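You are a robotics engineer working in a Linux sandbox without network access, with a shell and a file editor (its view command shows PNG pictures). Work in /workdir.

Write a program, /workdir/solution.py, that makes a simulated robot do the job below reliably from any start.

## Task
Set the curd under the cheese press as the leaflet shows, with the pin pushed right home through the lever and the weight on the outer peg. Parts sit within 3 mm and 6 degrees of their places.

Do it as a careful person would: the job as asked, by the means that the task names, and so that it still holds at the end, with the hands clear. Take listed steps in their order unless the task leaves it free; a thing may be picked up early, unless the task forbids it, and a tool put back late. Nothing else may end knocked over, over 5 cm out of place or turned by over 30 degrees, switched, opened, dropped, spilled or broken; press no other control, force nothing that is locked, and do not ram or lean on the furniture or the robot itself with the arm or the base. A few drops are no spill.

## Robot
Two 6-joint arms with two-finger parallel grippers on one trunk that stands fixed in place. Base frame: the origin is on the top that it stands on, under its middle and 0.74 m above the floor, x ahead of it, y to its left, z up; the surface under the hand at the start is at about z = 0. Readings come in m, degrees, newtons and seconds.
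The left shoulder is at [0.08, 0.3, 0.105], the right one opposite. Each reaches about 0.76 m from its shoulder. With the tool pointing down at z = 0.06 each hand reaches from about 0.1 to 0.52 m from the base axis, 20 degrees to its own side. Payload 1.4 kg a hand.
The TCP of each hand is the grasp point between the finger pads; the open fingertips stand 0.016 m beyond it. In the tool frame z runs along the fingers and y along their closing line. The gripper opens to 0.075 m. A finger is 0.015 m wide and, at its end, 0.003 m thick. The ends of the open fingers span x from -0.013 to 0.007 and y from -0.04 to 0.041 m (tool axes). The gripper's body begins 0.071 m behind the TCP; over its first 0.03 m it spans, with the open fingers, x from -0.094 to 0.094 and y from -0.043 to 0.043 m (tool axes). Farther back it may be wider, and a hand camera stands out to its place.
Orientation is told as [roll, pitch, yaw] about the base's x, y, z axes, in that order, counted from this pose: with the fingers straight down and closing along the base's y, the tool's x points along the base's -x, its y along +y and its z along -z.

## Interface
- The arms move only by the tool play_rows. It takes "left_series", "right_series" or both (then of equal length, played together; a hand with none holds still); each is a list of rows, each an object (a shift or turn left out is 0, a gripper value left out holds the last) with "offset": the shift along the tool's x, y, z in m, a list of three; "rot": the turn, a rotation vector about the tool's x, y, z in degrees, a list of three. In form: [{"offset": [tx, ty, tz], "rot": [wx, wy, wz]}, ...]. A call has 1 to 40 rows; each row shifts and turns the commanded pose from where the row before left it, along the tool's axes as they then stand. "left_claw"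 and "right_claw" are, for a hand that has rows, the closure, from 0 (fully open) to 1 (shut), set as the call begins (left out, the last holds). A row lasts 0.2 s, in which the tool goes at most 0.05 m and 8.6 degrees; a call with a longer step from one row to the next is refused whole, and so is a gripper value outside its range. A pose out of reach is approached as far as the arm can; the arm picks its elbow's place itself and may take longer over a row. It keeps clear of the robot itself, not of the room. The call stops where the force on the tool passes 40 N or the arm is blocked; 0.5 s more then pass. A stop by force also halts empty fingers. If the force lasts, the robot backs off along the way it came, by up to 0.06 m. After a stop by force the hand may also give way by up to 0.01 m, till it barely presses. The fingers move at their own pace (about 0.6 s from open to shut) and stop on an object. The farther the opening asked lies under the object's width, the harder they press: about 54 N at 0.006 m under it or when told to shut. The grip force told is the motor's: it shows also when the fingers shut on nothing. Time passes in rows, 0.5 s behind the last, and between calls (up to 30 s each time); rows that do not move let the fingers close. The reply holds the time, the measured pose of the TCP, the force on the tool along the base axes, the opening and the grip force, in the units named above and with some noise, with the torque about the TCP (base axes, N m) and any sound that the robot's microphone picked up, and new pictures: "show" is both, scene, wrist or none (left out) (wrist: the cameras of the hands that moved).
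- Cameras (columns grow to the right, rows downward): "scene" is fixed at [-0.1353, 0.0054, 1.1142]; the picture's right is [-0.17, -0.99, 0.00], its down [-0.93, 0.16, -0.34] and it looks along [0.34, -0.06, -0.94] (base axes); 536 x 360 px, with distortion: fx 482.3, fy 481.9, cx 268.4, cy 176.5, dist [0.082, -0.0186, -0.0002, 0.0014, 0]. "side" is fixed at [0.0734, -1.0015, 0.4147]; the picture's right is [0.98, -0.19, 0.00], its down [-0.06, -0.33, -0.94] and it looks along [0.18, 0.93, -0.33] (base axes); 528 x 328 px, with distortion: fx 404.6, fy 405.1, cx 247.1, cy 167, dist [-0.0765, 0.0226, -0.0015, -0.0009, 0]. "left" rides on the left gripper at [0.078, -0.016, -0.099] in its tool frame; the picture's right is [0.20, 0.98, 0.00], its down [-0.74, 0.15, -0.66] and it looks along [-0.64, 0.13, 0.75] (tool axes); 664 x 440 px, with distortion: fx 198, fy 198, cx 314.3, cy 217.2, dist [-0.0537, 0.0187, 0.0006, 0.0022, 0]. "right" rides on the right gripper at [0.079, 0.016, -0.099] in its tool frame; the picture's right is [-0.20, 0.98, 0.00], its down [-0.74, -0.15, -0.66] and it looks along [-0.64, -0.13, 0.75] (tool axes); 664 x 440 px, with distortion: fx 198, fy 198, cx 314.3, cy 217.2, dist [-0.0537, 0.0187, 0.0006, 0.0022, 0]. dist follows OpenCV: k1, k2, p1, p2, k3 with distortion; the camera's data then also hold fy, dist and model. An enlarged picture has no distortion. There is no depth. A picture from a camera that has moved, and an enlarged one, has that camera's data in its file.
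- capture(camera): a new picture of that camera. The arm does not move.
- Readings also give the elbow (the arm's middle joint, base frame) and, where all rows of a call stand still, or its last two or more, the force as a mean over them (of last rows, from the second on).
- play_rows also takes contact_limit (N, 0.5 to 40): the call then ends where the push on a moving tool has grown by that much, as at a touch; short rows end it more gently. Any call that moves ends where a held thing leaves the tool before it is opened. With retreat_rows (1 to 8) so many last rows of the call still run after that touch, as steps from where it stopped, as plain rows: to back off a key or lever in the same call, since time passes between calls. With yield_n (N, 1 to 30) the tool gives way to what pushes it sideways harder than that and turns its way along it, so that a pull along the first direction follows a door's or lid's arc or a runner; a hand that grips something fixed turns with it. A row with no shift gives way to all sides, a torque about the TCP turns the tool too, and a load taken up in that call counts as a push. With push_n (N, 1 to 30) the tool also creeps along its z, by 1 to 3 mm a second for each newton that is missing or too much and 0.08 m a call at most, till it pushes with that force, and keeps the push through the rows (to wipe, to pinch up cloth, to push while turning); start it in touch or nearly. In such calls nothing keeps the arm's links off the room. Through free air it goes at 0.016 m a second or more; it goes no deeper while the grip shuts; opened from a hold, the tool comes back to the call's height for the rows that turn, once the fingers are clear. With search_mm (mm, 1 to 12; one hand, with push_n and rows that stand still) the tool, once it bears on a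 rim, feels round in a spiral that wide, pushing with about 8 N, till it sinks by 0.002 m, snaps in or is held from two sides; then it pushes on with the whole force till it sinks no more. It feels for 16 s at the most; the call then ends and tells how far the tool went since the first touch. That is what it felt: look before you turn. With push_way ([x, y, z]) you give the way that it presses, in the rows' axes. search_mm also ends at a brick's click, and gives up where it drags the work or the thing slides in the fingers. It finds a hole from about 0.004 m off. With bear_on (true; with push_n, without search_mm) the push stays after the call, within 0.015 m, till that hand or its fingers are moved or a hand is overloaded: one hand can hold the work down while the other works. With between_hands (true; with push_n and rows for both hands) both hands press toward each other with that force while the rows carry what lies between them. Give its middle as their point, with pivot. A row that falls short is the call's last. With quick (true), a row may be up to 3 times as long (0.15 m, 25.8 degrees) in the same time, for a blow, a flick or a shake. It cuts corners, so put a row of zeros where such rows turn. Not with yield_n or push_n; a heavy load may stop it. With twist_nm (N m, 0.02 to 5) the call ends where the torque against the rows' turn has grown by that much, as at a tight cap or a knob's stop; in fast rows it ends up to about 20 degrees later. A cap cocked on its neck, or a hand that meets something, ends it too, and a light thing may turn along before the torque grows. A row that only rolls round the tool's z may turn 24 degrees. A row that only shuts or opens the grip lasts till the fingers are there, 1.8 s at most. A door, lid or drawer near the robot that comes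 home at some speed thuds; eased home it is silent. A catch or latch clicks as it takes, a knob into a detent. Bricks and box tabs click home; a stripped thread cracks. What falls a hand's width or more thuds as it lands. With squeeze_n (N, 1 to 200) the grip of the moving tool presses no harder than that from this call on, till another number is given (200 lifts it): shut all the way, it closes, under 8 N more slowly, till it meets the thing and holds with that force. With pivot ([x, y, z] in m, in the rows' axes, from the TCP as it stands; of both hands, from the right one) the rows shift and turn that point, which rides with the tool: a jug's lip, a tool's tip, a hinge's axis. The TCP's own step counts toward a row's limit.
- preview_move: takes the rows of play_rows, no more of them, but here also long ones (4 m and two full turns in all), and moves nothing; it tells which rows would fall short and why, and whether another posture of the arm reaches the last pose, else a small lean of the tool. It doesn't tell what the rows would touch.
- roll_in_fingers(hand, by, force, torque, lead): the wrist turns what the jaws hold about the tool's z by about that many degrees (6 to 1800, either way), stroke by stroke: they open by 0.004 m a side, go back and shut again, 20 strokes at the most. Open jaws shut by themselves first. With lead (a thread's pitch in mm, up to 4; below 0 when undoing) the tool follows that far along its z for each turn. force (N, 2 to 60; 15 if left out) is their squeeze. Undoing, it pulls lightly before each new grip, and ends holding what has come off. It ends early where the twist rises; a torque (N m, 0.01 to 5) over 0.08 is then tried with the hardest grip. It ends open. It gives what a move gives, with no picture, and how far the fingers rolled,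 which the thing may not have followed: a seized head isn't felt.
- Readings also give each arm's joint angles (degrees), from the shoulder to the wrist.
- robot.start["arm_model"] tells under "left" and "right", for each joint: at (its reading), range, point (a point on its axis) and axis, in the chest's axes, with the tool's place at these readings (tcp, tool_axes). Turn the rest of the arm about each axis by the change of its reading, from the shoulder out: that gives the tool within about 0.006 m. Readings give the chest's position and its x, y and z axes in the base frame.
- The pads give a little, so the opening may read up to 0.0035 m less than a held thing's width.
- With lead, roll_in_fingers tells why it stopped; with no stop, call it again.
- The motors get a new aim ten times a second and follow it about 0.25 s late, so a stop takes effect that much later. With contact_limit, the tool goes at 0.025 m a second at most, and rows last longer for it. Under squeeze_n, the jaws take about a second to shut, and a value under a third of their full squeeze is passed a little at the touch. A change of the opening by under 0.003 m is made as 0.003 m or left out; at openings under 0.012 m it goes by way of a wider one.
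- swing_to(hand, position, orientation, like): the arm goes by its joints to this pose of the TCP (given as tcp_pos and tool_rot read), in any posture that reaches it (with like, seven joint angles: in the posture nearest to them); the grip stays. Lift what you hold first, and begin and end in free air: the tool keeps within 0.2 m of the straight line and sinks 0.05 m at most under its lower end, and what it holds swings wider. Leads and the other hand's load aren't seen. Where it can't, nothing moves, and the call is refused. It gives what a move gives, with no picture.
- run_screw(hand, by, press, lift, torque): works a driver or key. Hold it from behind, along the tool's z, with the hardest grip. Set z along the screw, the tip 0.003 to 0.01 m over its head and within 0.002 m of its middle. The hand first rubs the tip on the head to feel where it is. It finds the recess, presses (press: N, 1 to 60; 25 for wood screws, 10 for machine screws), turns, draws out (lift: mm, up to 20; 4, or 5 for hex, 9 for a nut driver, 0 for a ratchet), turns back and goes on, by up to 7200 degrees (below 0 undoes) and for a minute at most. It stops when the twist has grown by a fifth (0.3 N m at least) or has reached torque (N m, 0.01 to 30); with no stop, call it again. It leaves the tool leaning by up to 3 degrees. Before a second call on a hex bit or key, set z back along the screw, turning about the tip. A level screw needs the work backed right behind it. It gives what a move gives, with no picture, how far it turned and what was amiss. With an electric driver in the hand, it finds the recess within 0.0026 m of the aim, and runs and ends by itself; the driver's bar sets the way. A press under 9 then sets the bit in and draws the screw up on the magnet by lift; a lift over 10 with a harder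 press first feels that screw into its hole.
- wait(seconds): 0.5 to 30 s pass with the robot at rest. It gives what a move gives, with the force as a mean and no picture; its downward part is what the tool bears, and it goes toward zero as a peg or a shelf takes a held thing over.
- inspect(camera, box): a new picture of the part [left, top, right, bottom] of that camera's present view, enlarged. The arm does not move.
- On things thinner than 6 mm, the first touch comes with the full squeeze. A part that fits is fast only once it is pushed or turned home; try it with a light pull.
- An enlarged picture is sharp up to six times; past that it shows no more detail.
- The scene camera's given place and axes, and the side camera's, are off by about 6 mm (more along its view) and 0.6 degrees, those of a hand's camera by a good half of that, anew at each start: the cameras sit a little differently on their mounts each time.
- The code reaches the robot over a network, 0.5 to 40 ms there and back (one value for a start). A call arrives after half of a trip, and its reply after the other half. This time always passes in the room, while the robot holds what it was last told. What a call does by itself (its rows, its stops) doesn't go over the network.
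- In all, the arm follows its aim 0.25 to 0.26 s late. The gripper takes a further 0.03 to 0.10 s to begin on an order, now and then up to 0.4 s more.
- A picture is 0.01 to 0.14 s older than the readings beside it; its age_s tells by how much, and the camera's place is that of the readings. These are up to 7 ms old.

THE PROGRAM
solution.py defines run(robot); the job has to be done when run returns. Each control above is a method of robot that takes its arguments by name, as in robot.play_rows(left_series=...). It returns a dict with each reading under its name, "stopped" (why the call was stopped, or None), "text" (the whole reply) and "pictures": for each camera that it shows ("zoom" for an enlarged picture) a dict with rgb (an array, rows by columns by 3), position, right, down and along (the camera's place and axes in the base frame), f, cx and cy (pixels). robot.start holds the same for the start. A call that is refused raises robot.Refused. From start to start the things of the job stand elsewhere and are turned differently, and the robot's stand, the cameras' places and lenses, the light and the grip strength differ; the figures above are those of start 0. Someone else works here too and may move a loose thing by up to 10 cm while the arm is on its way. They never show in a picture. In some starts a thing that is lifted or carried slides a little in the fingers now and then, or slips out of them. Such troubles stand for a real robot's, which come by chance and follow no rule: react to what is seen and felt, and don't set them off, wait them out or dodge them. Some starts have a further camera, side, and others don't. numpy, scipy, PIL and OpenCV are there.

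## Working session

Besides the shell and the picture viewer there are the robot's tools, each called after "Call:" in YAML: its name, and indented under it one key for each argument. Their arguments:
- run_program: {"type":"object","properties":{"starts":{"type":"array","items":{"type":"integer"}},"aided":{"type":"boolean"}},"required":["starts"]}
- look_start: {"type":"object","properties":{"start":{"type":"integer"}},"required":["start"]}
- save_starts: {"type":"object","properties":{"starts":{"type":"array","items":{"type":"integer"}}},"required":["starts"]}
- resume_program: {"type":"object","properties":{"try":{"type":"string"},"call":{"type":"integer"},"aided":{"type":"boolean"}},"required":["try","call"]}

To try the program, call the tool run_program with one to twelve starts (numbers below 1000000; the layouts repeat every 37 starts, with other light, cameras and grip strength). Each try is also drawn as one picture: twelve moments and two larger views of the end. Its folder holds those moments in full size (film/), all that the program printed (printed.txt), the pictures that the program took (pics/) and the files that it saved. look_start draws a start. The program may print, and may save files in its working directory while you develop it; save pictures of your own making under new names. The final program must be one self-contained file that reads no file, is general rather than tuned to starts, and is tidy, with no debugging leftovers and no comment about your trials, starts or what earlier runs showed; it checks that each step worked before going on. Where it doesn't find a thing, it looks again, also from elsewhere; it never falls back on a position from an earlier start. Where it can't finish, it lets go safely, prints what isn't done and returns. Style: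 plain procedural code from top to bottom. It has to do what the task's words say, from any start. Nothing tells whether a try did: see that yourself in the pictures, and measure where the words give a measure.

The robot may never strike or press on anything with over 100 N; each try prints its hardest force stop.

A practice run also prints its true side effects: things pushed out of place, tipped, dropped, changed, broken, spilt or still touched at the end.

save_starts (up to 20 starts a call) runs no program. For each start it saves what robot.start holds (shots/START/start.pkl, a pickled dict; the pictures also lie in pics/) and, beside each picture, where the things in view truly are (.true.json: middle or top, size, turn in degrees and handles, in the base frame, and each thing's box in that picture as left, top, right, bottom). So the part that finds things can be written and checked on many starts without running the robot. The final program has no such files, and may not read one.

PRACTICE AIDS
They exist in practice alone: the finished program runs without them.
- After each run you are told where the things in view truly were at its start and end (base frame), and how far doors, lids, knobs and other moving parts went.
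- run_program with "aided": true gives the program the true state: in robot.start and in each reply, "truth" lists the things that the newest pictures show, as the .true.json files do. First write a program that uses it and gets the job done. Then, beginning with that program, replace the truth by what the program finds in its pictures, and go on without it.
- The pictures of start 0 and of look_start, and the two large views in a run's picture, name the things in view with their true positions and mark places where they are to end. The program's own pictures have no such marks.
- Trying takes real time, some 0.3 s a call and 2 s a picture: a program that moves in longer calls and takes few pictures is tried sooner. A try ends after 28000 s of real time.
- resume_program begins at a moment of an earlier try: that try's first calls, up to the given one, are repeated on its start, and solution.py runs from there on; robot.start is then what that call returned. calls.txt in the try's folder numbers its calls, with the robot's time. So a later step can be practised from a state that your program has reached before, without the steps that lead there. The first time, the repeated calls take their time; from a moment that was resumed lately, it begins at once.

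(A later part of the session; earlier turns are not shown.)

```bash
cd /workdir; cat src/e_motion.py src/f_search.py
```

```text
# ---------------------------------------------------------------- moving

JOINT_REACH = np.array([0.35, 0.45, 0.4, 0.27, 0.2, 0.15])
JOINT_SIGNS = {hand: np.array([sign, 1, 1, 1, sign, sign]) for hand, sign in zip(HANDS, (-1, 1))}
READY = np.radians([0, -20, 90, 60, 0, 0])
# The way from ready to leaning back out of the scene camera's view; its rows straddle the base axis.
LEANING_BACK = np.linspace(READY, np.radians([0, -65, 52, 70, 0, 0]), 13)


def note_readings(cell, reply):
    for hand, arm in cell["arms"].items():
        if hand + "_tcp_pos" in reply:
            arm.update(read=read_tool(reply, hand), gap=reply[hand + "_finger_gap"], force=np.array(reply[hand + "_contact_force"]))
            rough = np.radians(np.delete(reply[hand + "_joint angles"], 2) - (0, 0, 0, 0, 90, 0)) * JOINT_SIGNS[hand]
            exact = solve_joints(hand, arm["read"])
            arm["q"] = exact if abs(exact - rough).max() < DEG else rough


def rows_through(arm, tools):
    tools = np.concatenate([[arm["read"]], tools])
    return [dict(offset=step[:3].tolist(), rot=np.degrees(step[3:]).tolist()) for step in untwist(inverse(tools[:-1]) @ tools[1:])]


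def play(cell, arm, tools, **options):
    """Take the tool through poses, given as the arm reads them. Tells why it stopped, if it did."""
    rows = rows_through(arm, tools)
    for first in range(0, len(rows), 40):
        reply = cell["robot"].play_rows(**{arm["hand"] + "_series": rows[first:first + 40]}, **options)
        note_readings(cell, reply)
        if reply["stopped"]:
            return reply["stopped"]
    return None


def robot_agrees(cell, arm, tool):
    """Ask the robot whether it would take the tool to this pose, or would keep it off its own body."""
    q = np.linspace(arm["q"], joints_for(arm, tool), 21)[1:]
    text = cell["robot"].preview_move(**{arm["hand"] + "_series": rows_through(arm, link_frames(arm["hand"], q)[-1])})["text"]
    return "no clear posture" not in text or f"{len(q)} (" not in text


def play_joints(cell, arm, corners, pace=0.04, **options):
    """Go along straight lines in joint space, at most the pace in a row, easing in and out."""
    corners = np.vstack([arm["q"], corners])
    fine = np.vstack([np.linspace(a, b, 40)[1:] for a, b in zip(corners, corners[1:])])
    fine = np.vstack([arm["q"], fine])
    tools = link_frames(arm["hand"], fine)[-1]
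    steps = untwist(inverse(tools[:-1]) @ tools[1:])
    effort = np.maximum(np.linalg.norm(steps[:, :3], axis=1) / pace, np.linalg.norm(steps[:, 3:], axis=1) / min(7.5 * DEG, 4 * pace))
    effort = np.r_[0, np.cumsum(effort + 1e-9)]
    beats = np.arange(int(effort[-1]) + 3)
    speeds = np.minimum(np.minimum(beats + 1, beats[::-1] + 1) / 3, 1)
    marks = np.cumsum(speeds) / speeds.sum() * effort[-1]
    rows = np.stack([np.interp(marks, effort, joint) for joint in fine.T], -1)
    return play(cell, arm, link_frames(arm["hand"], rows)[-1], **options)


def expect_free(cell, stopped):
    if stopped:
        cell["upset"] = True
        raise Trouble(stopped)


def lean_over(cell, arm, postures):
    for _ in range(4):
        nearest = abs(postures - arm["q"])[:, 1:4].sum(1).argmin()
        if nearest == len(postures) - 1:
            return
        play(cell, arm, link_frames(arm["hand"], postures[nearest:])[-1])
    raise Trouble(f"the {arm['hand']} arm does not lean over")


def joint_distance(a, b):
    return np.linalg.norm((a - b) * JOINT_REACH, axis=-1)


def lift_toward_ready(q, share):
    return q + share * (READY - q) * (0, 1, 1, 1, 1, 0)


def find_path(cell, arm, goal):
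    """Corners of a short way through joint space that keeps clear of everything."""
    solids, ends = obstacles(cell, arm), np.array([arm["q"], goal])
    margin = 18 * MM if arm["calibrated"] else 45 * MM
    at_ends = clearance(arm, ends, solids)

    def free(q):
        need = np.minimum(at_ends - 3 * MM + 0.2 * joint_distance(q[:, None], ends), margin).min(1)
        return (clearance(arm, q, solids) > need) & (joint_room(arm, q) > min(2 * DEG, joint_room(arm, ends).min() - DEG))

    between = [ends[0] + share * (ends[1] - ends[0]) for share in (0, 0.25, 0.5, 0.75, 1)]
    raised = [joints_for(arm, shift(rise * Z) @ true_frames(arm, q)[-1]) for q in between for rise in (0.03, 0.06, 0.1, 0.15)]
    folded = np.array([lift_toward_ready(q, share) for q in between for share in (0.15, 0.3, 0.5, 0.75, 1)])
    scattered = np.repeat(folded, 4, 0) + cell["dice"].normal(0, 20 * DEG, (4 * len(folded), 6))
    nodes = np.vstack([raised, folded, scattered])
    nodes = nodes[joint_room(arm, nodes) > 3 * DEG]
    nodes = np.vstack([ends, nodes[free(nodes)]])
    lengths = joint_distance(nodes[:, None], nodes) + 0.02
    checked = set()
    for _ in range(400):
        before = dijkstra(lengths, indices=1, return_predecessors=True)[1]
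        if before[0] < 0:
            break
        route = [0]
        while route[-1] != 1:
            route.append(before[route[-1]])
        for a, b in zip(route, route[1:]):
            if (a, b) not in checked and not free(np.linspace(nodes[a], nodes[b], 2 + int(lengths[a, b] / 0.012))).all():
                lengths[a, b] = lengths[b, a] = 0
                break
            checked.add((a, b))
        else:
            return nodes[route[1:]]
    raise Trouble(f"the {arm['hand']} arm has no free way")


def stand_up(cell, arm):
    if arm["q"][1] < -35 * DEG and joint_room(arm, arm["q"]) < -0.2:
        lean_over(cell, arm, LEANING_BACK[::-1])


def travel(cell, arm, goal):
    """Go through free air to a posture."""
    stand_up(cell, arm)
    for _ in range(3):
        expect_free(cell, play_joints(cell, arm, find_path(cell, arm, goal), 0.025 if arm["held"] else 0.04))
        if joint_distance(arm["q"], goal) < 0.03:
            return
    raise Trouble(f"the {arm['hand']} arm does not get where it should")


def parked(arm):
    return joint_distance(arm["q"], LEANING_BACK[-1]) < 0.05


def park(cell, arm):
    if not parked(arm):
        travel(cell, arm, READY)
        lean_over(cell, arm, LEANING_BACK)


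def make_way(cell, arm):
    for other in cell["arms"].values():
        if other is not arm:
            park(cell, other)


def glide(cell, arm, tool, pace=0.012, **options):
    """Move the tool along a straight line, as far as the arm reaches. Tells why it stopped, if it did."""
    start = tool_pose(arm)
    gap = gap_between(start, tool)
    count = int(max(np.linalg.norm(gap[:3]) / pace, np.linalg.norm(gap[3:]) / (4 * DEG))) + 1
    q = joints_for(arm, nudged(start, np.linspace(0, 1, count + 1)[1:, None] * gap))
    q = q[np.logical_and.accumulate(joint_room(arm, q) > -1.5 * DEG)]
    return play(cell, arm, link_frames(arm["hand"], q)[-1], **options) if len(q) else None


def miss(frame, goal):
    """How far a pose is from its goal, counting a degree as a millimetre."""
    angle = np.arccos((((frame[..., :3, :3] * goal[..., :3, :3]).sum((-1, -2)) - 1) / 2).clip(-1, 1))
    return np.hypot(np.linalg.norm(frame[..., :3, 3] - goal[..., :3, 3], axis=-1), angle * MM / DEG)


def settle(cell, arm, tool, tolerance):
    """Bring the tool to a pose through free air, correcting for what the soft joints leave over."""
    for _ in range(5):
        if miss(tool_pose(arm), tool) < tolerance:
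            break
        expect_free(cell, glide(cell, arm, tool))
    say("settle", np.round(gap_between(tool_pose(arm), tool) * UNITS, 2), _)  #dbg
    if miss(tool_pose(arm), tool) > 5 * MM:
        raise Trouble(f"the {arm['hand']} arm does not get where it should")


def feel_to(cell, arm, tool, limit, pace=0.004):
    """Move in a straight line until the pose is reached or something is in the way. Gives the distance left."""
    left = np.inf
    for _ in range(3):
        stopped = glide(cell, arm, tool, pace, contact_limit=limit)
        before, left = left, np.linalg.norm(gap_between(tool_pose(arm), tool)[:3])
        say("feel", np.round(gap_between(tool_pose(arm), tool) * UNITS, 1), arm["force"], stopped and stopped[:90])  #dbg
        if left < 2 * MM or left > before - 1.5 * MM:
            break
    return left


def set_fingers(cell, arm, gap, squeeze=30):
    if gap == 0 or abs(gap - arm["gap"]) > 3 * MM:
        closure = {arm["hand"] + "_claw": float(np.clip(1 - gap / OPEN, 0, 1))}
        play(cell, arm, np.array([arm["read"]] * (2 if gap else 4)), squeeze_n=squeeze, **closure)


def withdraw(cell, arm):
    glide(cell, arm, tool_pose(arm) @ shift(-0.045 * Z), 0.008)


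# ---------------------------------------------------------------- finding things in a view

# Ranges of brightness, red over green and green over blue, as logarithms relative to the bare table.
COLOURS = {"wood": ((-1.6, 0.14, 0.14), (0.6, 0.42, 0.5)), "brass": ((-1.5, 0.05, 0.45), (0.8, 0.5, 1.8)),
           "orange": ((-1, 0.35, 0.42), (0.4, 0.6, 0.8)), "red": ((-1.5, 0.5, -0.25), (0.4, 2, 0.3)),
           "cream": ((0, -0.1, 0.03), (1.4, 0.1, 0.16)), "white": ((0.15, -0.14, -0.14), (1.4, 0.08, 0.08)),
           "grey": ((-2.5, -0.1, -0.12), (1.2, 0.12, 0.1)), "black": ((-3, -0.12, -0.14), (-0.25, 0.12, 0.08))}
PLACE_STEP = 0.0035
ANY_WAY, FACING = np.arange(0, 360, 20) * DEG, np.arange(-110, -69, 20) * DEG


def lying(name, rot=np.eye(4), lift=0.0, spins=(0,)):
    """Poses of a thing, turned so and resting at that height, with its first solid over the origin."""
    key = (rot @ BODIES[name]["solids"][0]["at"])[:3, 3]
    rest = shift((-key[0], -key[1], lift - carry(rot, BODIES[name]["skin"])[:, 2].min())) @ rot
    return [turn(2, spin) @ rest for spin in spins]


USUAL_LIES = {name: lying(name) for name in ("dish", "mould", "follower", "rod", "weight", "slate")}
USUAL_LIES.update({name: lying(name, spins=FACING) for name in ("press", "leaflet", "cheeses")})
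USUAL_LIES.update({name: lying(name, spins=ANY_WAY) for name in ("lever rest", "pin rest")})
USUAL_LIES["rod rest"] = lying("rod rest", spins=ANY_WAY[:5])
USUAL_LIES["curd"] = lying("curd") + lying("curd", lift=7 * MM) + lying("curd", turn(1, 13 * DEG), spins=ANY_WAY[::3])
USUAL_LIES["pin"] = lying("pin", turn(1, 90 * DEG), spins=ANY_WAY)
USUAL_LIES["lever"] = lying("lever", lift=14 * MM, spins=ANY_WAY)
ODD_LIES = {
    "dish": lying("dish", turn(1, 11 * DEG), spins=ANY_WAY[::2]),
    "mould": lying("mould", turn(1, 90 * DEG), spins=ANY_WAY[:9]),
    "curd": lying("curd", turn(1, 90 * DEG), spins=ANY_WAY[:9]),
    "follower": lying("follower", DOWN) + sum([lying("follower", turn(1, tilt * DEG), spins=ANY_WAY) for tilt in (20, 90, 120)], []),
    "rod": lying("rod", DOWN) + lying("rod", lift=6 * MM) + lying("rod", turn(1, 83 * DEG), spins=ANY_WAY),
    "lever": sum([lying("lever", turn(*how), spins=ANY_WAY) for how in ((0, 0), (0, 70 * DEG), (0, -70 * DEG), (1, 5 * DEG), (1, -5 * DEG))], []),
    "pin": lying("pin") + lying("pin", turn(1, 98 * DEG), spins=ANY_WAY) + lying("pin", turn(1, 90 * DEG), 13 * MM, ANY_WAY),
    "weight": lying("weight", DOWN) + lying("weight", turn(1, 90 * DEG), spins=ANY_WAY),
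}
FOUND, SURE = 0.38, 0.55


def table_colour(view, others):
    height, width = view["rgb"].shape[:2]
    pixel = grid(np.linspace(5, width - 5, 30), np.linspace(5, height - 5, 20))
    eye, rays = view["at"][:3, 3], rays_through(view, pixel)
    points = eye - rays * eye[2] / np.minimum(rays[:, 2:], -1e-3)
    bare = in_picture(view, pixel) & (abs(points[:, :2] - (0.3, 0)) < (0.4, 0.65)).all(1) & in_sight(eye, points, others + view["hiders"])
    return np.median(sample(view["log"], pixel[bare] if bare.sum() > 10 else pixel), axis=0)


def toned(view, reference):
    """The view with its colours told relative to the bare table's."""
    tone = cv2.GaussianBlur(view["log"], (0, 0), 1.2) - reference
    return dict(view, tone=np.dstack([tone.mean(2), -np.diff(tone, axis=2)]))


def colour_mask(view, colour):
    if colour not in view["cache"]:
        view["cache"][colour] = cv2.inRange(view["tone"], *COLOURS[colour]).astype(np.float32) / 255
    return view["cache"][colour]


def colour_match(view, shape, frame, others):
    """The share of a shape's visible surface that has its colours, and the share of the shape that is in view."""
    eye, skin, others = view["at"][:3, 3], carry(frame, shape["skin"]), others + view["hiders"]
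    corners = pixels(view, skin)
    shown = in_picture(view, corners) & in_sight(eye, skin + 2 * MM * unit(eye - skin), others)
    pixel = grid(*np.linspace(corners.min(0).clip(0), np.minimum(corners.max(0), view["rgb"].shape[1::-1]), 36).T)
    rays = rays_through(view, pixel)
    depths = np.array([ray_depth(solid, eye, rays, 0.5 * MM) for solid in placed(shape["solids"], frame)])
    hit = np.isfinite(depths.min(0)) & in_picture(view, pixel)
    hit[hit] = in_sight(eye, eye + rays[hit] * (depths.min(0)[hit, None] - 2 * MM), others)
    right = np.concatenate([sample(colour_mask(view, solid["colour"]), pixel[hit & (depths.argmin(0) == k)])
                            for k, solid in enumerate(shape["solids"]) if solid["colour"]])
    return right.sum() / max(len(right), 1), shown.mean()


def scan(view, shape, seed, frames, others, blur):
    """How well the shape's edges match the view at each of the poses near the seed."""
    points, _, normal, weight = outline(view, shape, seed, others)
    if len(points) < 8:
        return np.zeros(len(frames))
    few = np.linspace(0, len(points) - 1, min(len(points), 70)).round().astype(int)
    sizes, moves = pixel_sizes(view, points[few]), frames @ inverse(seed)
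    total = 0
    for size in np.unique(sizes):
        band = few[sizes == size]
        total += edge_match(view, pixels(view, carry(moves, points[band])), normal[band], blur / size) @ weight[band]
    return total / max(weight[few].sum(), 20)


def spun(shape, seed, places, step, half_turn):
    """The seed pose moved to each of the places, and spun a little about its first solid."""
    key = (seed @ shape["solids"][0]["at"])[:3, 3] * (1, 1, 0)
    reach = np.linalg.norm((carry(seed, shape["skin"]) - key)[:, :2], axis=1).max()
    spins = turn(2, span(half_turn, 1.5 * step / reach)) @ shift(-key) @ seed
    return (shift(np.pad(places, ((0, 0), (0, 1))))[:, None] @ spins).reshape(-1, 4, 4)


def backdrop(view, points, others):
    """A discount for points that show against a known thing, whose edges may deceive."""
    eye = view["at"][:3, 3]
    behind = eye + (points - eye) * (eye[2] - MM) / np.maximum(eye[2] - points[:, 2:], 0.02)
    return np.where(in_sight(eye, behind, others + view["hiders"]), 1, 0.7)


def candidates(view, name, lies, places, others, step):
    """The best-matching poses, spread over the places, where the thing's colour shows."""
    shape, eye = BODIES[name], view["at"][:3, 3]
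    key_solid = shape["solids"][0]
    mask = cv2.blur(colour_mask(view, key_solid["colour"]), (9, 9))
    found, free = [], {}
    for lie in lies:
        height = round((lie @ key_solid["at"])[2, 3], 3)
        if height not in free:
            keys = np.pad(places, ((0, 0), (0, 1)), constant_values=height)
            keys = keys[(sample(mask, pixels(view, keys)) > 0.4) & in_picture(view, pixels(view, keys))]
            keys = keys[in_sight(eye, keys, others + view["hiders"], -2 * MM)]
            free[height] = keys[:, :2], backdrop(view, keys, others)
        spots, discount = free[height]
        patches = spots // (0.2 * eye[2]) @ (1, 1000)
        for patch in np.unique(patches):
            here = patches == patch
            seed = shift(np.r_[spots[here].mean(0), 0]) @ lie
            frames = spun(shape, seed, spots[here], step, 9 * DEG * (len(lies) > 1))
            scores = scan(view, shape, seed, frames, others, 0.7 * step).reshape(here.sum(), -1) * discount[here, None]
            found.append((scores.max(), frames[scores.argmax()]))
    found.sort(key=lambda item: -item[0])
    return [frame for _, frame in found[:40] if not overlaps(name, frame, others)][:8]


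def merit(view, name, frame, others, share):
    """How sure it is that the thing lies so, from 0 to 1."""
    shape = BODIES[name]
    colours, shown = colour_match(view, shape, frame, others)
    edges = scan(view, shape, frame, frame[None], others, MM)[0]
    discount = backdrop(view, carry(frame, shape["skin"]), others).mean()
    return (share + max(edges, 0)) / 2 * min(1, 0.2 + 1.3 * colours) * min(1, 0.3 + 0.9 * shown) * discount


def overlaps(name, frame, others):
    """Whether a thing would be partly inside another."""
    skin = carry(frame, BODIES[name]["skin"])
    near = [solid for solid in others if distance_to(solid, frame[:3, 3]) < 2 * BODIES[name]["size"]]
    depth = np.min([distance_to(solid, skin) for solid in near] + [np.ones(len(skin))], axis=0)
    return depth.min() < -6 * MM or (depth < -0.5 * MM).mean() > 0.15


def search(view, name, lies, places, others, step):
    """The likeliest pose of a thing that lies in one of these ways at one of the places, and its merit."""
    shape, best = BODIES[name], (0, None)
    for frame in candidates(view, name, lies, places, others, step):
        key = (frame @ shape["solids"][0]["at"])[:2, 3]
        frames = spun(shape, frame, key + grid(span(step, step / 3), span(step, step / 3)), step / 3, 2 * DEG)
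        frame = frames[scan(view, shape, frame, frames, others, step / 4).argmax()]
        prior = frame, spread((5 * MM, 5 * MM, 1.5 * MM), np.array([2, 2, 5]) * DEG)
        frame, _, share = fit_pose(shape, frame, view, others, prior, (2, 1.5, 1))
        best = max(best, (merit(view, name, frame, others, share), frame), key=lambda item: item[0])
    return best


def search_any_way(cell, view, name, places, others):
    """Search for a thing as it usually lies; failing that, as it may lie after a fall, also on the press's board."""
    finds = [search(view, name, USUAL_LIES[name], places, others, PLACE_STEP)]
    if finds[0][0] < SURE and name in ODD_LIES:
        board = placed(BODIES["press"]["solids"], cell["things"]["press"])[0]
        on_board = distance_to(board, np.pad(places, ((0, 0), (0, 1)), constant_values=0.01)) < 0
        raised = shift(21 * MM * Z) @ (USUAL_LIES[name] + ODD_LIES[name])
        for lies, where in ((ODD_LIES[name], places), (raised, places[on_board])):
            worth, frame = search(view, name, lies, where, others, PLACE_STEP)
            finds.append((0.9 * worth, frame))
    return max(finds, key=lambda find: find[0])


def refit(view, name, frame, others):
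    """Fit a thing anew that is about where it was thought to be. Gives its merit, its pose and the share of its edges found."""
    shape, tilts = BODIES[name], span(1, 1) * 4 * MM / BODIES[name]["size"]
    turns = grid([0], span(6, 2) * DEG, span(4, 2) * DEG) if name == "lever" else grid(tilts, tilts, [0])
    turned = frame @ shift(shape["middle"]) @ twist(np.pad(turns, ((0, 0), (3, 0)))) @ shift(-shape["middle"])
    starts, fits = [frame], []
    for height in span(0.014, 0.007):
        frames = shift(grid(span(0.012, 0.002), span(0.012, 0.002), [height]))[:, None] @ turned
        above = carry(turned, shape["skin"])[..., 2].min(1) + height > -5 * MM
        if above.any():
            scores = scan(view, shape, frame, frames[:, above].reshape(-1, 4, 4), others, 1.5 * MM).reshape(len(frames), -1)
            starts.append(frames[:, above].reshape(-1, 4, 4)[(scores - 0.2 * abs(turns[above]).sum(1)).argmax()])
    for start in starts:
        prior = start, spread_at(start, start @ shift(shape["middle"]), spread((4 * MM, 4 * MM, 3 * MM), 3 * DEG))
        fitted, _, share = fit_pose(shape, start, view, others, prior, (4, 3, 2, 1.5, 1, 0.7))
        fits.append((merit(view, name, fitted, others, share) * (1 if start is frame else 0.95), fitted, share))
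    return max(fits, key=lambda fit: fit[0])
```

```bash
cd /workdir; cat src/g_survey.py src/h_hand.py
```

```text
# ---------------------------------------------------------------- the scene camera

SEARCH_ORDER = ("leaflet", "cheeses", "dish", "curd", "lever", "follower", "pin", "slate", "weight", "mould",
                "pin rest", "rod rest", "lever rest", "rod")
# The room that the arms may use, about the press.
WALLS = [block((450, -900, 0), (650, 900, 900)), block((-700, 680, 0), (650, 900, 900)), block((-700, -950, 0), (650, -750, 900))]


def robot_solids(cell):
    return TRUNK + [solid for arm in cell["arms"].values() for solid in arm_solids(arm)]


def table_places(step):
    return grid(np.arange(-0.02, 0.7, step), np.arange(-0.68, 0.68, step))


def scene_view(cell):
    """The table as the scene camera shows it, joined from enlarged pictures."""
    robot, picture = cell["robot"], cell["robot"].start["pictures"]["scene"]
    view = make_view(picture, cell["scene"], [])
    pixel = pixels(view, np.pad(table_places(0.02), ((0, 0), (0, 1))))
    pixel = pixel[in_picture(view, pixel)]
    size = np.array(picture["rgb"].shape[1::-1])
    tile = size * 1.1 * MM / pixel_sizes(view, 0.3 * X)
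    low, high = pixel.min(0), pixel.max(0)
    counts = np.ceil((high - low) / tile / 0.95).astype(int)
    tiles = []
    for corner in grid(*[np.linspace(low[k], high[k] - tile[k], counts[k]) for k in (0, 1)]):
        if ((pixel > corner) & (pixel < corner + tile)).all(1).sum() > 3:
            box = np.r_[corner - 4, corner + tile + 4].clip(0, np.tile(size, 2)).round().astype(int).tolist()
            tiles.append(robot.inspect(camera="scene", box=box)["pictures"]["zoom"])
    view = plan_view(tiles, cell["scene"], robot_solids(cell))
    return toned(view, table_colour(view, thing_solids(cell)))


def levelled(frame):
    """The pose set upright on the table."""
    return shift(frame[:3, 3] * (1, 1, 0)) @ turn(2, np.arctan2(frame[1, 0], frame[0, 0]))


def tidy_pose(name, frame):
    """A turned part's pose with its y axis level, and quite upright if it nearly is."""
    if name == "lever" or name not in ODD_LIES:
        return frame
    axis, middle = frame[:3, 2], BODIES[name]["middle"]
    if abs(axis[2]) > np.cos(3 * DEG):
        axis = Z * np.sign(axis[2])
    rot = turn(2, np.arctan2(axis[1], axis[0])) @ turn(1, np.arccos(axis[2]))
    return shift(middle_of(name, frame)) @ rot @ shift(-middle)


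def find_press(cell, view):
    """Find the press, and correct the scene camera so that the press stands level and the arms' feet are where they belong."""
    worth, press = search(view, "press", USUAL_LIES["press"], table_places(0.008), [], 0.008)
    if worth < 0.25:
        raise Trouble("the press is not to be seen")
    prior = press, spread((0.01, 0.01, 0.015), np.array([0.7, 0.7, 3]) * DEG)
    press = fit_pose(BODIES["press"], press, view, [], prior, (4, 3, 2, 2, 1, 1))[0]
    mend = levelled(press) @ inverse(press)
    level = dict(view, at=mend @ view["at"], hiders=MAST + [solid for arm in cell["arms"].values() for solid in arm_solids(arm)])
    nudges = grid(span(0.045, 0.002), span(0.045, 0.002), [0], [0], [0], span(1.2 * DEG, 0.3 * DEG))
    feet = twist(nudges[(scan(level, FEET, np.eye(4), twist(nudges), [], 2 * MM) - 150 * nudges[:, 5] ** 2).argmax()])
    feet, _, share = fit_pose(FEET, feet, level, [], (feet, spread((0.01, 0.01, 1e-5), (1e-5, 1e-5, 0.3 * DEG))), (3, 2, 1))
    say("feet", np.round(untwist(feet) * UNITS, 1), round(share, 2))  #dbg
    if share > 0.4:
        mend = inverse(feet) @ mend
    view["at"], cell["scene"] = mend @ view["at"], mend @ cell["scene"]
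    cell["things"]["press"] = levelled(mend @ press)
    cell["walls"] = placed(WALLS, shift(cell["things"]["press"][:3, 3]))


def find_things(cell, view, names):
    """Find these things anew. One that does not show is taken to be hidden where it was."""
    before = {name: cell["things"].pop(name) for name in names if name in cell["things"]}
    for name in names:
        places = table_places(PLACE_STEP)
        for empty in cell["empty"].get(name, []):
            places = places[np.linalg.norm(places - empty[:2], axis=1) > 0.02]
        worth, frame = search_any_way(cell, view, name, places, thing_solids(cell))
        cell.setdefault("worth", {})[name] = worth  #dbg
        if worth > FOUND:
            cell["things"][name] = tidy_pose(name, frame)
    for name, frame in before.items():
        cell["things"].setdefault(name, frame)


def survey(cell):
    """Lean both arms back, and find all that is not yet in the press."""
    for arm in cell["arms"].values():
        park(cell, arm)
    view = scene_view(cell)
    if "press" not in cell["things"]:
        find_press(cell, view)
    find_things(cell, view, [name for name in SEARCH_ORDER if name not in cell["fitted"]])
    say("survey", {k: round(float(v), 2) for k, v in cell["worth"].items()})  #dbg
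    snap("survey", view, cell["things"])  #dbg


# ---------------------------------------------------------------- the hands' cameras

CLEAR_RAY = unit(np.array([0, -0.4, 1]))


def ready_arms(cell):
    return [arm for arm in cell["arms"].values() if arm["calibrated"]]


def hand_view(cell, arm, points):
    """A picture from a hand's camera, enlarged so that it just shows the points."""
    lens, at = cell["robot"].start["pictures"][arm["hand"]], tool_pose(arm) @ camera_mount(arm)
    local = carry(inverse(at), points)
    flat = (local[:, :2] / np.maximum(local[:, 2:], 0.02)).clip(-1.8, 1.8)
    matrix = np.array([[lens["f"], 0, lens["cx"]], [0, lens["f"], lens["cy"]], [0, 0, 1]])
    size = np.array(lens["rgb"].shape[1::-1])
    pixel = cv2.projectPoints(np.pad(flat, ((0, 0), (0, 1)), constant_values=1), 0 * X, 0 * X, matrix, np.array(lens["dist"]))[0]
    pixel = pixel[:, 0].clip(0, size)
    half = size / 2 * np.clip(((np.ptp(pixel, axis=0) + 16) / size).max(), 1 / 6, 1)
    middle = ((pixel.min(0) + pixel.max(0)) / 2).clip(half, size - half)
    box = np.r_[middle - half, middle + half].round().astype(int).tolist()
    picture = cell["robot"].inspect(camera=arm["hand"], box=box)["pictures"]["zoom"]
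    hiders = TRUNK + list(COLUMNS.values()) + placed(gripper_solids(max(arm["gap"], 0)), tool_pose(arm))
    view = make_view(picture, at, hiders)
    if not arm["calibrated"]:
        arm["tones"].append(table_colour(view, thing_solids(cell)))
    return toned(view, np.median(arm["tones"], axis=0))


def surroundings(name, frame, margin):
    """Points that take in a thing with a margin round it."""
    return (carry(frame, BODIES[name]["skin"])[:, None] + margin * np.vstack([np.eye(3), -np.eye(3)])).reshape(-1, 3)


def visible_others(cell, arm, name):
    held = placed(BODIES[arm["held"]]["solids"], tool_pose(arm) @ arm["grip"]) if arm["held"] not in (None, name) else []
    return thing_solids(cell, [name]) + held


def camera_spread(view, frame, along, about):
    """Covariance of a thing's apparent pose, from that of the camera."""
    return spread_at(frame, view["at"], spread(along, about))


def sight_press(cell, arm, view, roughly):
    """Where the press appears to be in a hand's view, what the view tells of that, and the share of its edges found."""
    shape, press, others = BODIES["press"], cell["things"]["press"], visible_others(cell, arm, "press")
    if not roughly:
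        prior = press, camera_spread(view, press, 1.2 * MM, 0.3 * DEG)
        return fit_pose(shape, press, view, others, prior, (4, 2.5, 1.5, 1, 1))
    turns = np.pad(grid(span(8, 0.7), span(8, 0.7), span(7.5, 1.5)) * DEG, ((0, 0), (3, 0)))
    frames = view["at"] @ twist(turns) @ inverse(view["at"]) @ press
    frame = frames[scan(view, shape, press, frames, [], 3 * MM).argmax()]
    prior = frame, camera_spread(view, frame, 15 * MM, 3 * DEG)
    return fit_pose(shape, frame, view, [], prior, (10, 7, 5, 3, 2, 1.5, 1, 1))


def fit_errors(arm, press):
    """The arm's errors that best explain all its sightings of the press."""
    q, seen, weights = [np.array(column) for column in zip(*arm["sightings"])]

    def misfits(scaled):
        trial = dict(arm, errors=USUAL_ERRORS + scaled * ERROR_SPREAD, load=0)
        gaps = gap_between(press, true_frames(trial, q)[-1] @ camera_mount(trial) @ seen)
        return np.r_[(weights @ gaps[..., None]).ravel(), scaled]

    best = least_squares(misfits, (arm["errors"] - USUAL_ERRORS) / ERROR_SPREAD, loss="soft_l1", f_scale=2, max_nfev=15)
    arm["errors"] = USUAL_ERRORS + best.x * ERROR_SPREAD
    say("  misfit", np.round(np.linalg.norm(best.fun[:-24].reshape(-1, 6), axis=1), 1))  #dbg


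def lookouts(cell, arm, point, near, far):
    """Free postures in which the hand's camera has the point in clear view."""
    toward = np.arctan2(*(point - SHOULDER[arm["hand"]])[1::-1])
    q = cell["dice"].uniform([-55, -25, 35, 105, -45, -85], [55, 70, 145, 180, 45, 85], (30000, 6)) * DEG + (toward, 0, 0, 0, 0, 0)
    q[:, 3] -= q[:, 1] + q[:, 2]
    q = q[joint_room(arm, q) > 8 * DEG]
    cameras = true_frames(arm, q)[-1] @ camera_mount(arm)
    local = carry(inverse(cameras), [point])[:, 0]
    distance = np.linalg.norm(local, axis=1)
    good = (unit(local) @ CLEAR_RAY > 0.95) & (distance > near) & (distance < far) & (cameras[:, 2, 3] - point[2] > 0.5 * distance)
    q = q[good][:300]
    return q[clearance(arm, q, obstacles(cell, arm)) > (0.03 if arm["calibrated"] else 0.055)]


def viewpoints(cell, arm, name, frame):
    """Two postures, unlike each other, from which the hand's camera sees a part well."""
    middle, near = middle_of(name, frame), 0.12 + 0.6 * BODIES[name]["size"]
    options = lookouts(cell, arm, middle, near, near + 0.12)[:60]
    eyes = (true_frames(arm, options)[-1] @ camera_mount(arm))[:, :3, 3]
    shown = np.array([in_sight(eye, carry(frame, BODIES[name]["skin"]), thing_solids(cell, [name])).mean() for eye in eyes])
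    end_on = (unit(eyes - middle) @ frame[:3, :3]) ** 2 @ ((0.9, 0, 0.4) if name == "lever" else (0, 0, 0.7))
    worth = shown * (1 - end_on) / (1 + 0.5 * joint_distance(options, arm["q"]))
    for _ in range(min(2, len(options))):
        best = worth.argmax()
        yield options[best]
        worth *= np.where(np.linalg.norm(eyes - eyes[best], axis=1) < 0.08, 0.3, 1)


def calibrate(cell, arm):
    """Look at the press from postures as unlike each other as can be, and fit the arm's errors to what is seen."""
    press = cell["things"]["press"]
    middle = press[:3, 3] + 0.05 * Z
    options = lookouts(cell, arm, middle, 0.2, max(0.36, 0.75 * np.linalg.norm(middle - SHOULDER[arm["hand"]])))
    visited = [np.r_[np.median(options[:, 0]), READY[1:]]]
    for _ in range(14):
        unlike = np.linalg.norm((options[:, None] - visited) * (1.3, 1, 1, 1.3, 1.3, 0.8), axis=2).min(1)
        goal = options[unlike.argmin() if len(visited) == 1 else unlike.argmax()]
        visited.append(goal)
        travel(cell, arm, goal)
        view = hand_view(cell, arm, surroundings("press", press, 0.04 if len(arm["sightings"]) < 3 else 0.015))
        frame, told, share = sight_press(cell, arm, view, True)
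        say("calibrate", arm["hand"], np.degrees(arm["q"]).round(), np.round(gap_between(press, frame) * UNITS, 1), round(share, 2))  #dbg
        snap("cal", view, {"press": frame}, q=arm["q"])  #dbg
        if share > 0.5:
            doubt = np.linalg.inv(told + np.eye(6)) + camera_spread(view, frame, 0.3 * MM, 0.08 * DEG)
            arm["sightings"].append((arm["q"], inverse(view["at"]) @ frame, np.linalg.inv(np.linalg.cholesky(doubt))))
            fit_errors(arm, press)
        if len(arm["sightings"]) == 9:
            break
    if len(arm["sightings"]) < 4:
        raise Trouble(f"the {arm['hand']} hand's camera does not make out the press")
    arm["calibrated"] = True
    say("errors", np.round(arm["errors"] * np.r_[[1 / DEG] * 12, UNITS, UNITS], 2))  #dbg


def search_near(cell, arm, name, point, radius):
    """Search the hand's view for a part round about a point. Gives the best find's merit and pose."""
    others = visible_others(cell, arm, name)
    view = hand_view(cell, arm, point + grid([-radius, 0, radius], [-radius, 0, radius], [0, 0.04]))
    places = table_places(PLACE_STEP)
    worth, frame = search_any_way(cell, view, name, places[np.linalg.norm(places - point[:2], axis=1) < 1.15 * radius], others)
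    say("search near", name, round(worth, 2))  #dbg
    snap("wide_" + name, view, {name: frame})  #dbg
    return worth, frame


def look_again(cell, arm, name):
    """Update a loose part's pose with the hand's camera, looking round about if it has been moved. Tells if it was still there."""
    frame = cell["things"][name]
    middle = middle_of(name, frame)
    view = hand_view(cell, arm, surroundings(name, frame, 0.02))
    worth, found, _ = refit(view, name, frame, visible_others(cell, arm, name))
    say("look", name, round(worth, 2), np.round(gap_between(frame, found) * UNITS, 1), np.round(carry(found, [BODIES[name]["middle"]])[0] * 1000, 1))  #dbg
    snap("look_" + name, view, {name: found})  #dbg
    rival, elsewhere = search_near(cell, arm, name, middle * (1, 1, 0), 0.1 + BODIES[name]["size"]) if worth < SURE else (0, None)
    if max(worth, rival) < FOUND:
        del cell["things"][name]
        cell["empty"].setdefault(name, []).append((frame @ BODIES[name]["solids"][0]["at"])[:3, 3])
        cell["lost at"] = middle * (1, 1, 0)
        raise Trouble(f"the {name} is not where it was")
    there = worth > max(FOUND, rival - 0.05)
    cell["things"][name] = tidy_pose(name, found if there else elsewhere)
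    return there


def look_around(cell, name):
    """Search for a part with the hands' cameras, beginning where the scene camera does not see the table."""
    places = np.pad(table_places(0.02), ((0, 0), (0, 1)), constant_values=0.015)
    places = places[abs(places[:, 1] - cell["things"]["press"][1, 3]) < 0.66]
    hiders = robot_solids(cell) + thing_solids(cell)
    view = make_view(cell["robot"].start["pictures"]["scene"], cell["scene"], [])
    wanted = np.where(in_sight(cell["scene"][:3, 3], places, hiders) & in_picture(view, pixels(view, places)), 1.0, 5.0)
    wanted *= np.min([distance_to(solid, places) for solid in hiders], axis=0) > 0
    wanted *= 1 + 20 * np.exp(-(np.linalg.norm(places - cell["lost at"], axis=1) / 0.15) ** 2)
    near = np.linalg.norm(places[::3, None] - places, axis=2) < 0.15
    for _ in range(20):
        best = (near @ wanted).argmax()
        point = places[3 * best] * (1, 1, 0)
        arm = min(ready_arms(cell), key=lambda arm: abs(np.linalg.norm(point - SHOULDER[arm["hand"]]) - 0.33))
        make_way(cell, arm)
        options = lookouts(cell, arm, point, 0.22, 0.38)
        wanted[near[best]] *= 0.3
        if len(options):
            travel(cell, arm, options[0])
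            worth, frame = search_near(cell, arm, name, point, 0.17)
            if worth > FOUND:
                cell["things"][name] = tidy_pose(name, frame)
                return
            wanted[near[best] & in_sight((tool_pose(arm) @ camera_mount(arm))[:3, 3], places, thing_solids(cell) + TRUNK)] *= 0.1
    raise Trouble(f"the {name} is nowhere to be seen")


def fit_held(view, shape, start, pads, others, doubt):
    """Fit a held part, which can slide and swing about the pads. Gives how well it fits, and its pose."""
    frame, _, share = fit_pose(shape, start, view, others, (start, spread_at(start, pads, doubt)), (3, 2, 1.5, 1, 0.7, 0.5))
    colours, shown = colour_match(view, shape, frame, others)
    return share * min(1, 0.5 + colours) * min(1, 0.4 + 1.5 * shown), frame


def measure_grip(cell, arm):
    """Find how the held part sits in the fingers, where it may have slid or swung. Tells if it was made out."""
    name, tool = arm["held"], tool_pose(arm)
    if not holding(arm):
        raise Trouble(f"the {name} is no longer held as it should be")
    shape, guess, others = BODIES[name], tool @ arm["grip"], thing_solids(cell)
    if name == "curd":
        shape = squeezed_curd(arm["grip"][1, :3], arm["gap"] / arm["width"])
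    pads = tool @ PADS
    doubt = spread(np.array([3, 1.5, 3]) * MM, np.array([3 if arm["width"] < 5 * MM else 1, 4, 1]) * DEG, tool[:3, :3])
    view = hand_view(cell, arm, surroundings(name, guess, 0.01))
    worth, frame = fit_held(view, shape, guess, pads, others, doubt)
    snap("grip_" + name, view, dict(cell["things"], **{name: frame}), tool=tool, gap=arm["gap"], guess=guess, width=arm["width"], name=name)  #dbg
    first = worth  #dbg
    for slide, swings, lead in ((0.01, [0], 0.05), (0.03, span(80, 20), 0.15)):
        if worth > 0.75:
            break
        if slide > 0.01:
            view = hand_view(cell, arm, surroundings(name, guess, slide))
            worth = fit_held(view, shape, frame, pads, others, doubt / 25)[0]
        slips = grid(span(slide, 0.002), [0], span(slide, 0.002), [0], span(11 * DEG, 1.5 * MM / shape["size"]), [0])
        rivals = []
        for swing in swings:
            seed = pads @ turn(1, swing * DEG) @ inverse(pads) @ guess
            frames = pads @ twist(slips) @ inverse(pads) @ seed
            scores = scan(view, shape, seed, frames, others, 1.2 * MM) - np.linalg.norm(slips * (3, 0, 3, 0, 0.2, 0), axis=1)
            rivals.append(fit_held(view, shape, frames[scores.argmax()], pads, others, doubt))
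        rival = max(rivals, key=lambda fit: fit[0])
        if rival[0] > worth + lead:
            worth, frame = rival
        snap("gripw_" + name, view, dict(cell["things"], **{name: rival[1]}), tool=tool, gap=arm["gap"], guess=guess, width=arm["width"], name=name) if slide > 0.01 else 0  #dbg
    say("grip", name, round(first, 2), round(worth, 2), np.round(untwist(inverse(pads) @ frame @ inverse(guess) @ pads) * UNITS, 1), arm["gap"])  #dbg
    if worth > 0.35:
        arm["grip"] = inverse(tool) @ frame
    return worth > 0.35


def press_offset(cell, arm):
    """How the press appears displaced to this arm as it now stands, and the covariance of that."""
    press = cell["things"]["press"]
    view = hand_view(cell, arm, surroundings("press", press, 0.005))
    seen, told, share = sight_press(cell, arm, view, False)
    say("press", round(share, 2), np.round(gap_between(press, seen) * UNITS, 1))  #dbg
    snap("press", view, {"press": seen}, q=arm["q"])  #dbg
    doubt = np.linalg.inv(told + np.linalg.inv(camera_spread(view, press, 1.2 * MM, 0.3 * DEG)))
    return seen @ inverse(press), doubt + camera_spread(view, press, 0.2 * MM, 0.05 * DEG)


def view_on_press(cell, arm, name, offset):
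    """A close view of a thing on the press, its expected pose in that view, and what may hide it."""
    frame = offset @ cell["things"][name]
    view = hand_view(cell, arm, surroundings(name, frame, 0.012))
    others = placed(thing_solids(cell, [name]), offset) + visible_others(dict(cell, things={}), arm, name)
    return view, frame, others


def sight_host(cell, arm, name):
    """Where a thing that is to take the next part appears to this arm."""
    offset, doubt = press_offset(cell, arm)
    if name == "press":
        return offset @ cell["things"][name]
    view, frame, others = view_on_press(cell, arm, name, offset)
    prior = frame, spread_at(frame, cell["things"]["press"], doubt) + spread(np.array([0.7, 0.7, 0.3]) * MM, 0.3 * DEG)
    found, _, share = fit_pose(BODIES[name], frame, view, others, prior, (3, 2, 1.5, 1, 0.7))
    say("host", name, round(share, 2), np.round(gap_between(frame, found) * UNITS, 1))  #dbg
    snap("host_" + name, view, {name: found})  #dbg
    if share < 0.3:
        cell["upset"] = True
        raise Trouble(f"the {name} is no longer in its place")
    return found


def sight_placed(cell, arm, name):
    """Update the pose of a part that should be in its seat, or forget it if it does not show there."""
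    offset, _ = press_offset(cell, arm)
    cell["things"][name] = seat_of(cell, name)
    view, frame, others = view_on_press(cell, arm, name, offset)
    worth, found, share = refit(view, name, frame, others)
    colours, _ = colour_match(view, BODIES[name], found, others)
    say("placed", name, np.round([worth, share, colours], 2), np.round(untwist(inverse(frame) @ found) * UNITS, 1))  #dbg
    snap("on_" + name, view, dict(cell["things"], **{name: found}), name=name, guess=frame)  #dbg
    cell["things"][name] = inverse(offset) @ found
    if share < 0.4 or (colours < 0.25 and name != "curd"):
        del cell["things"][name]
```

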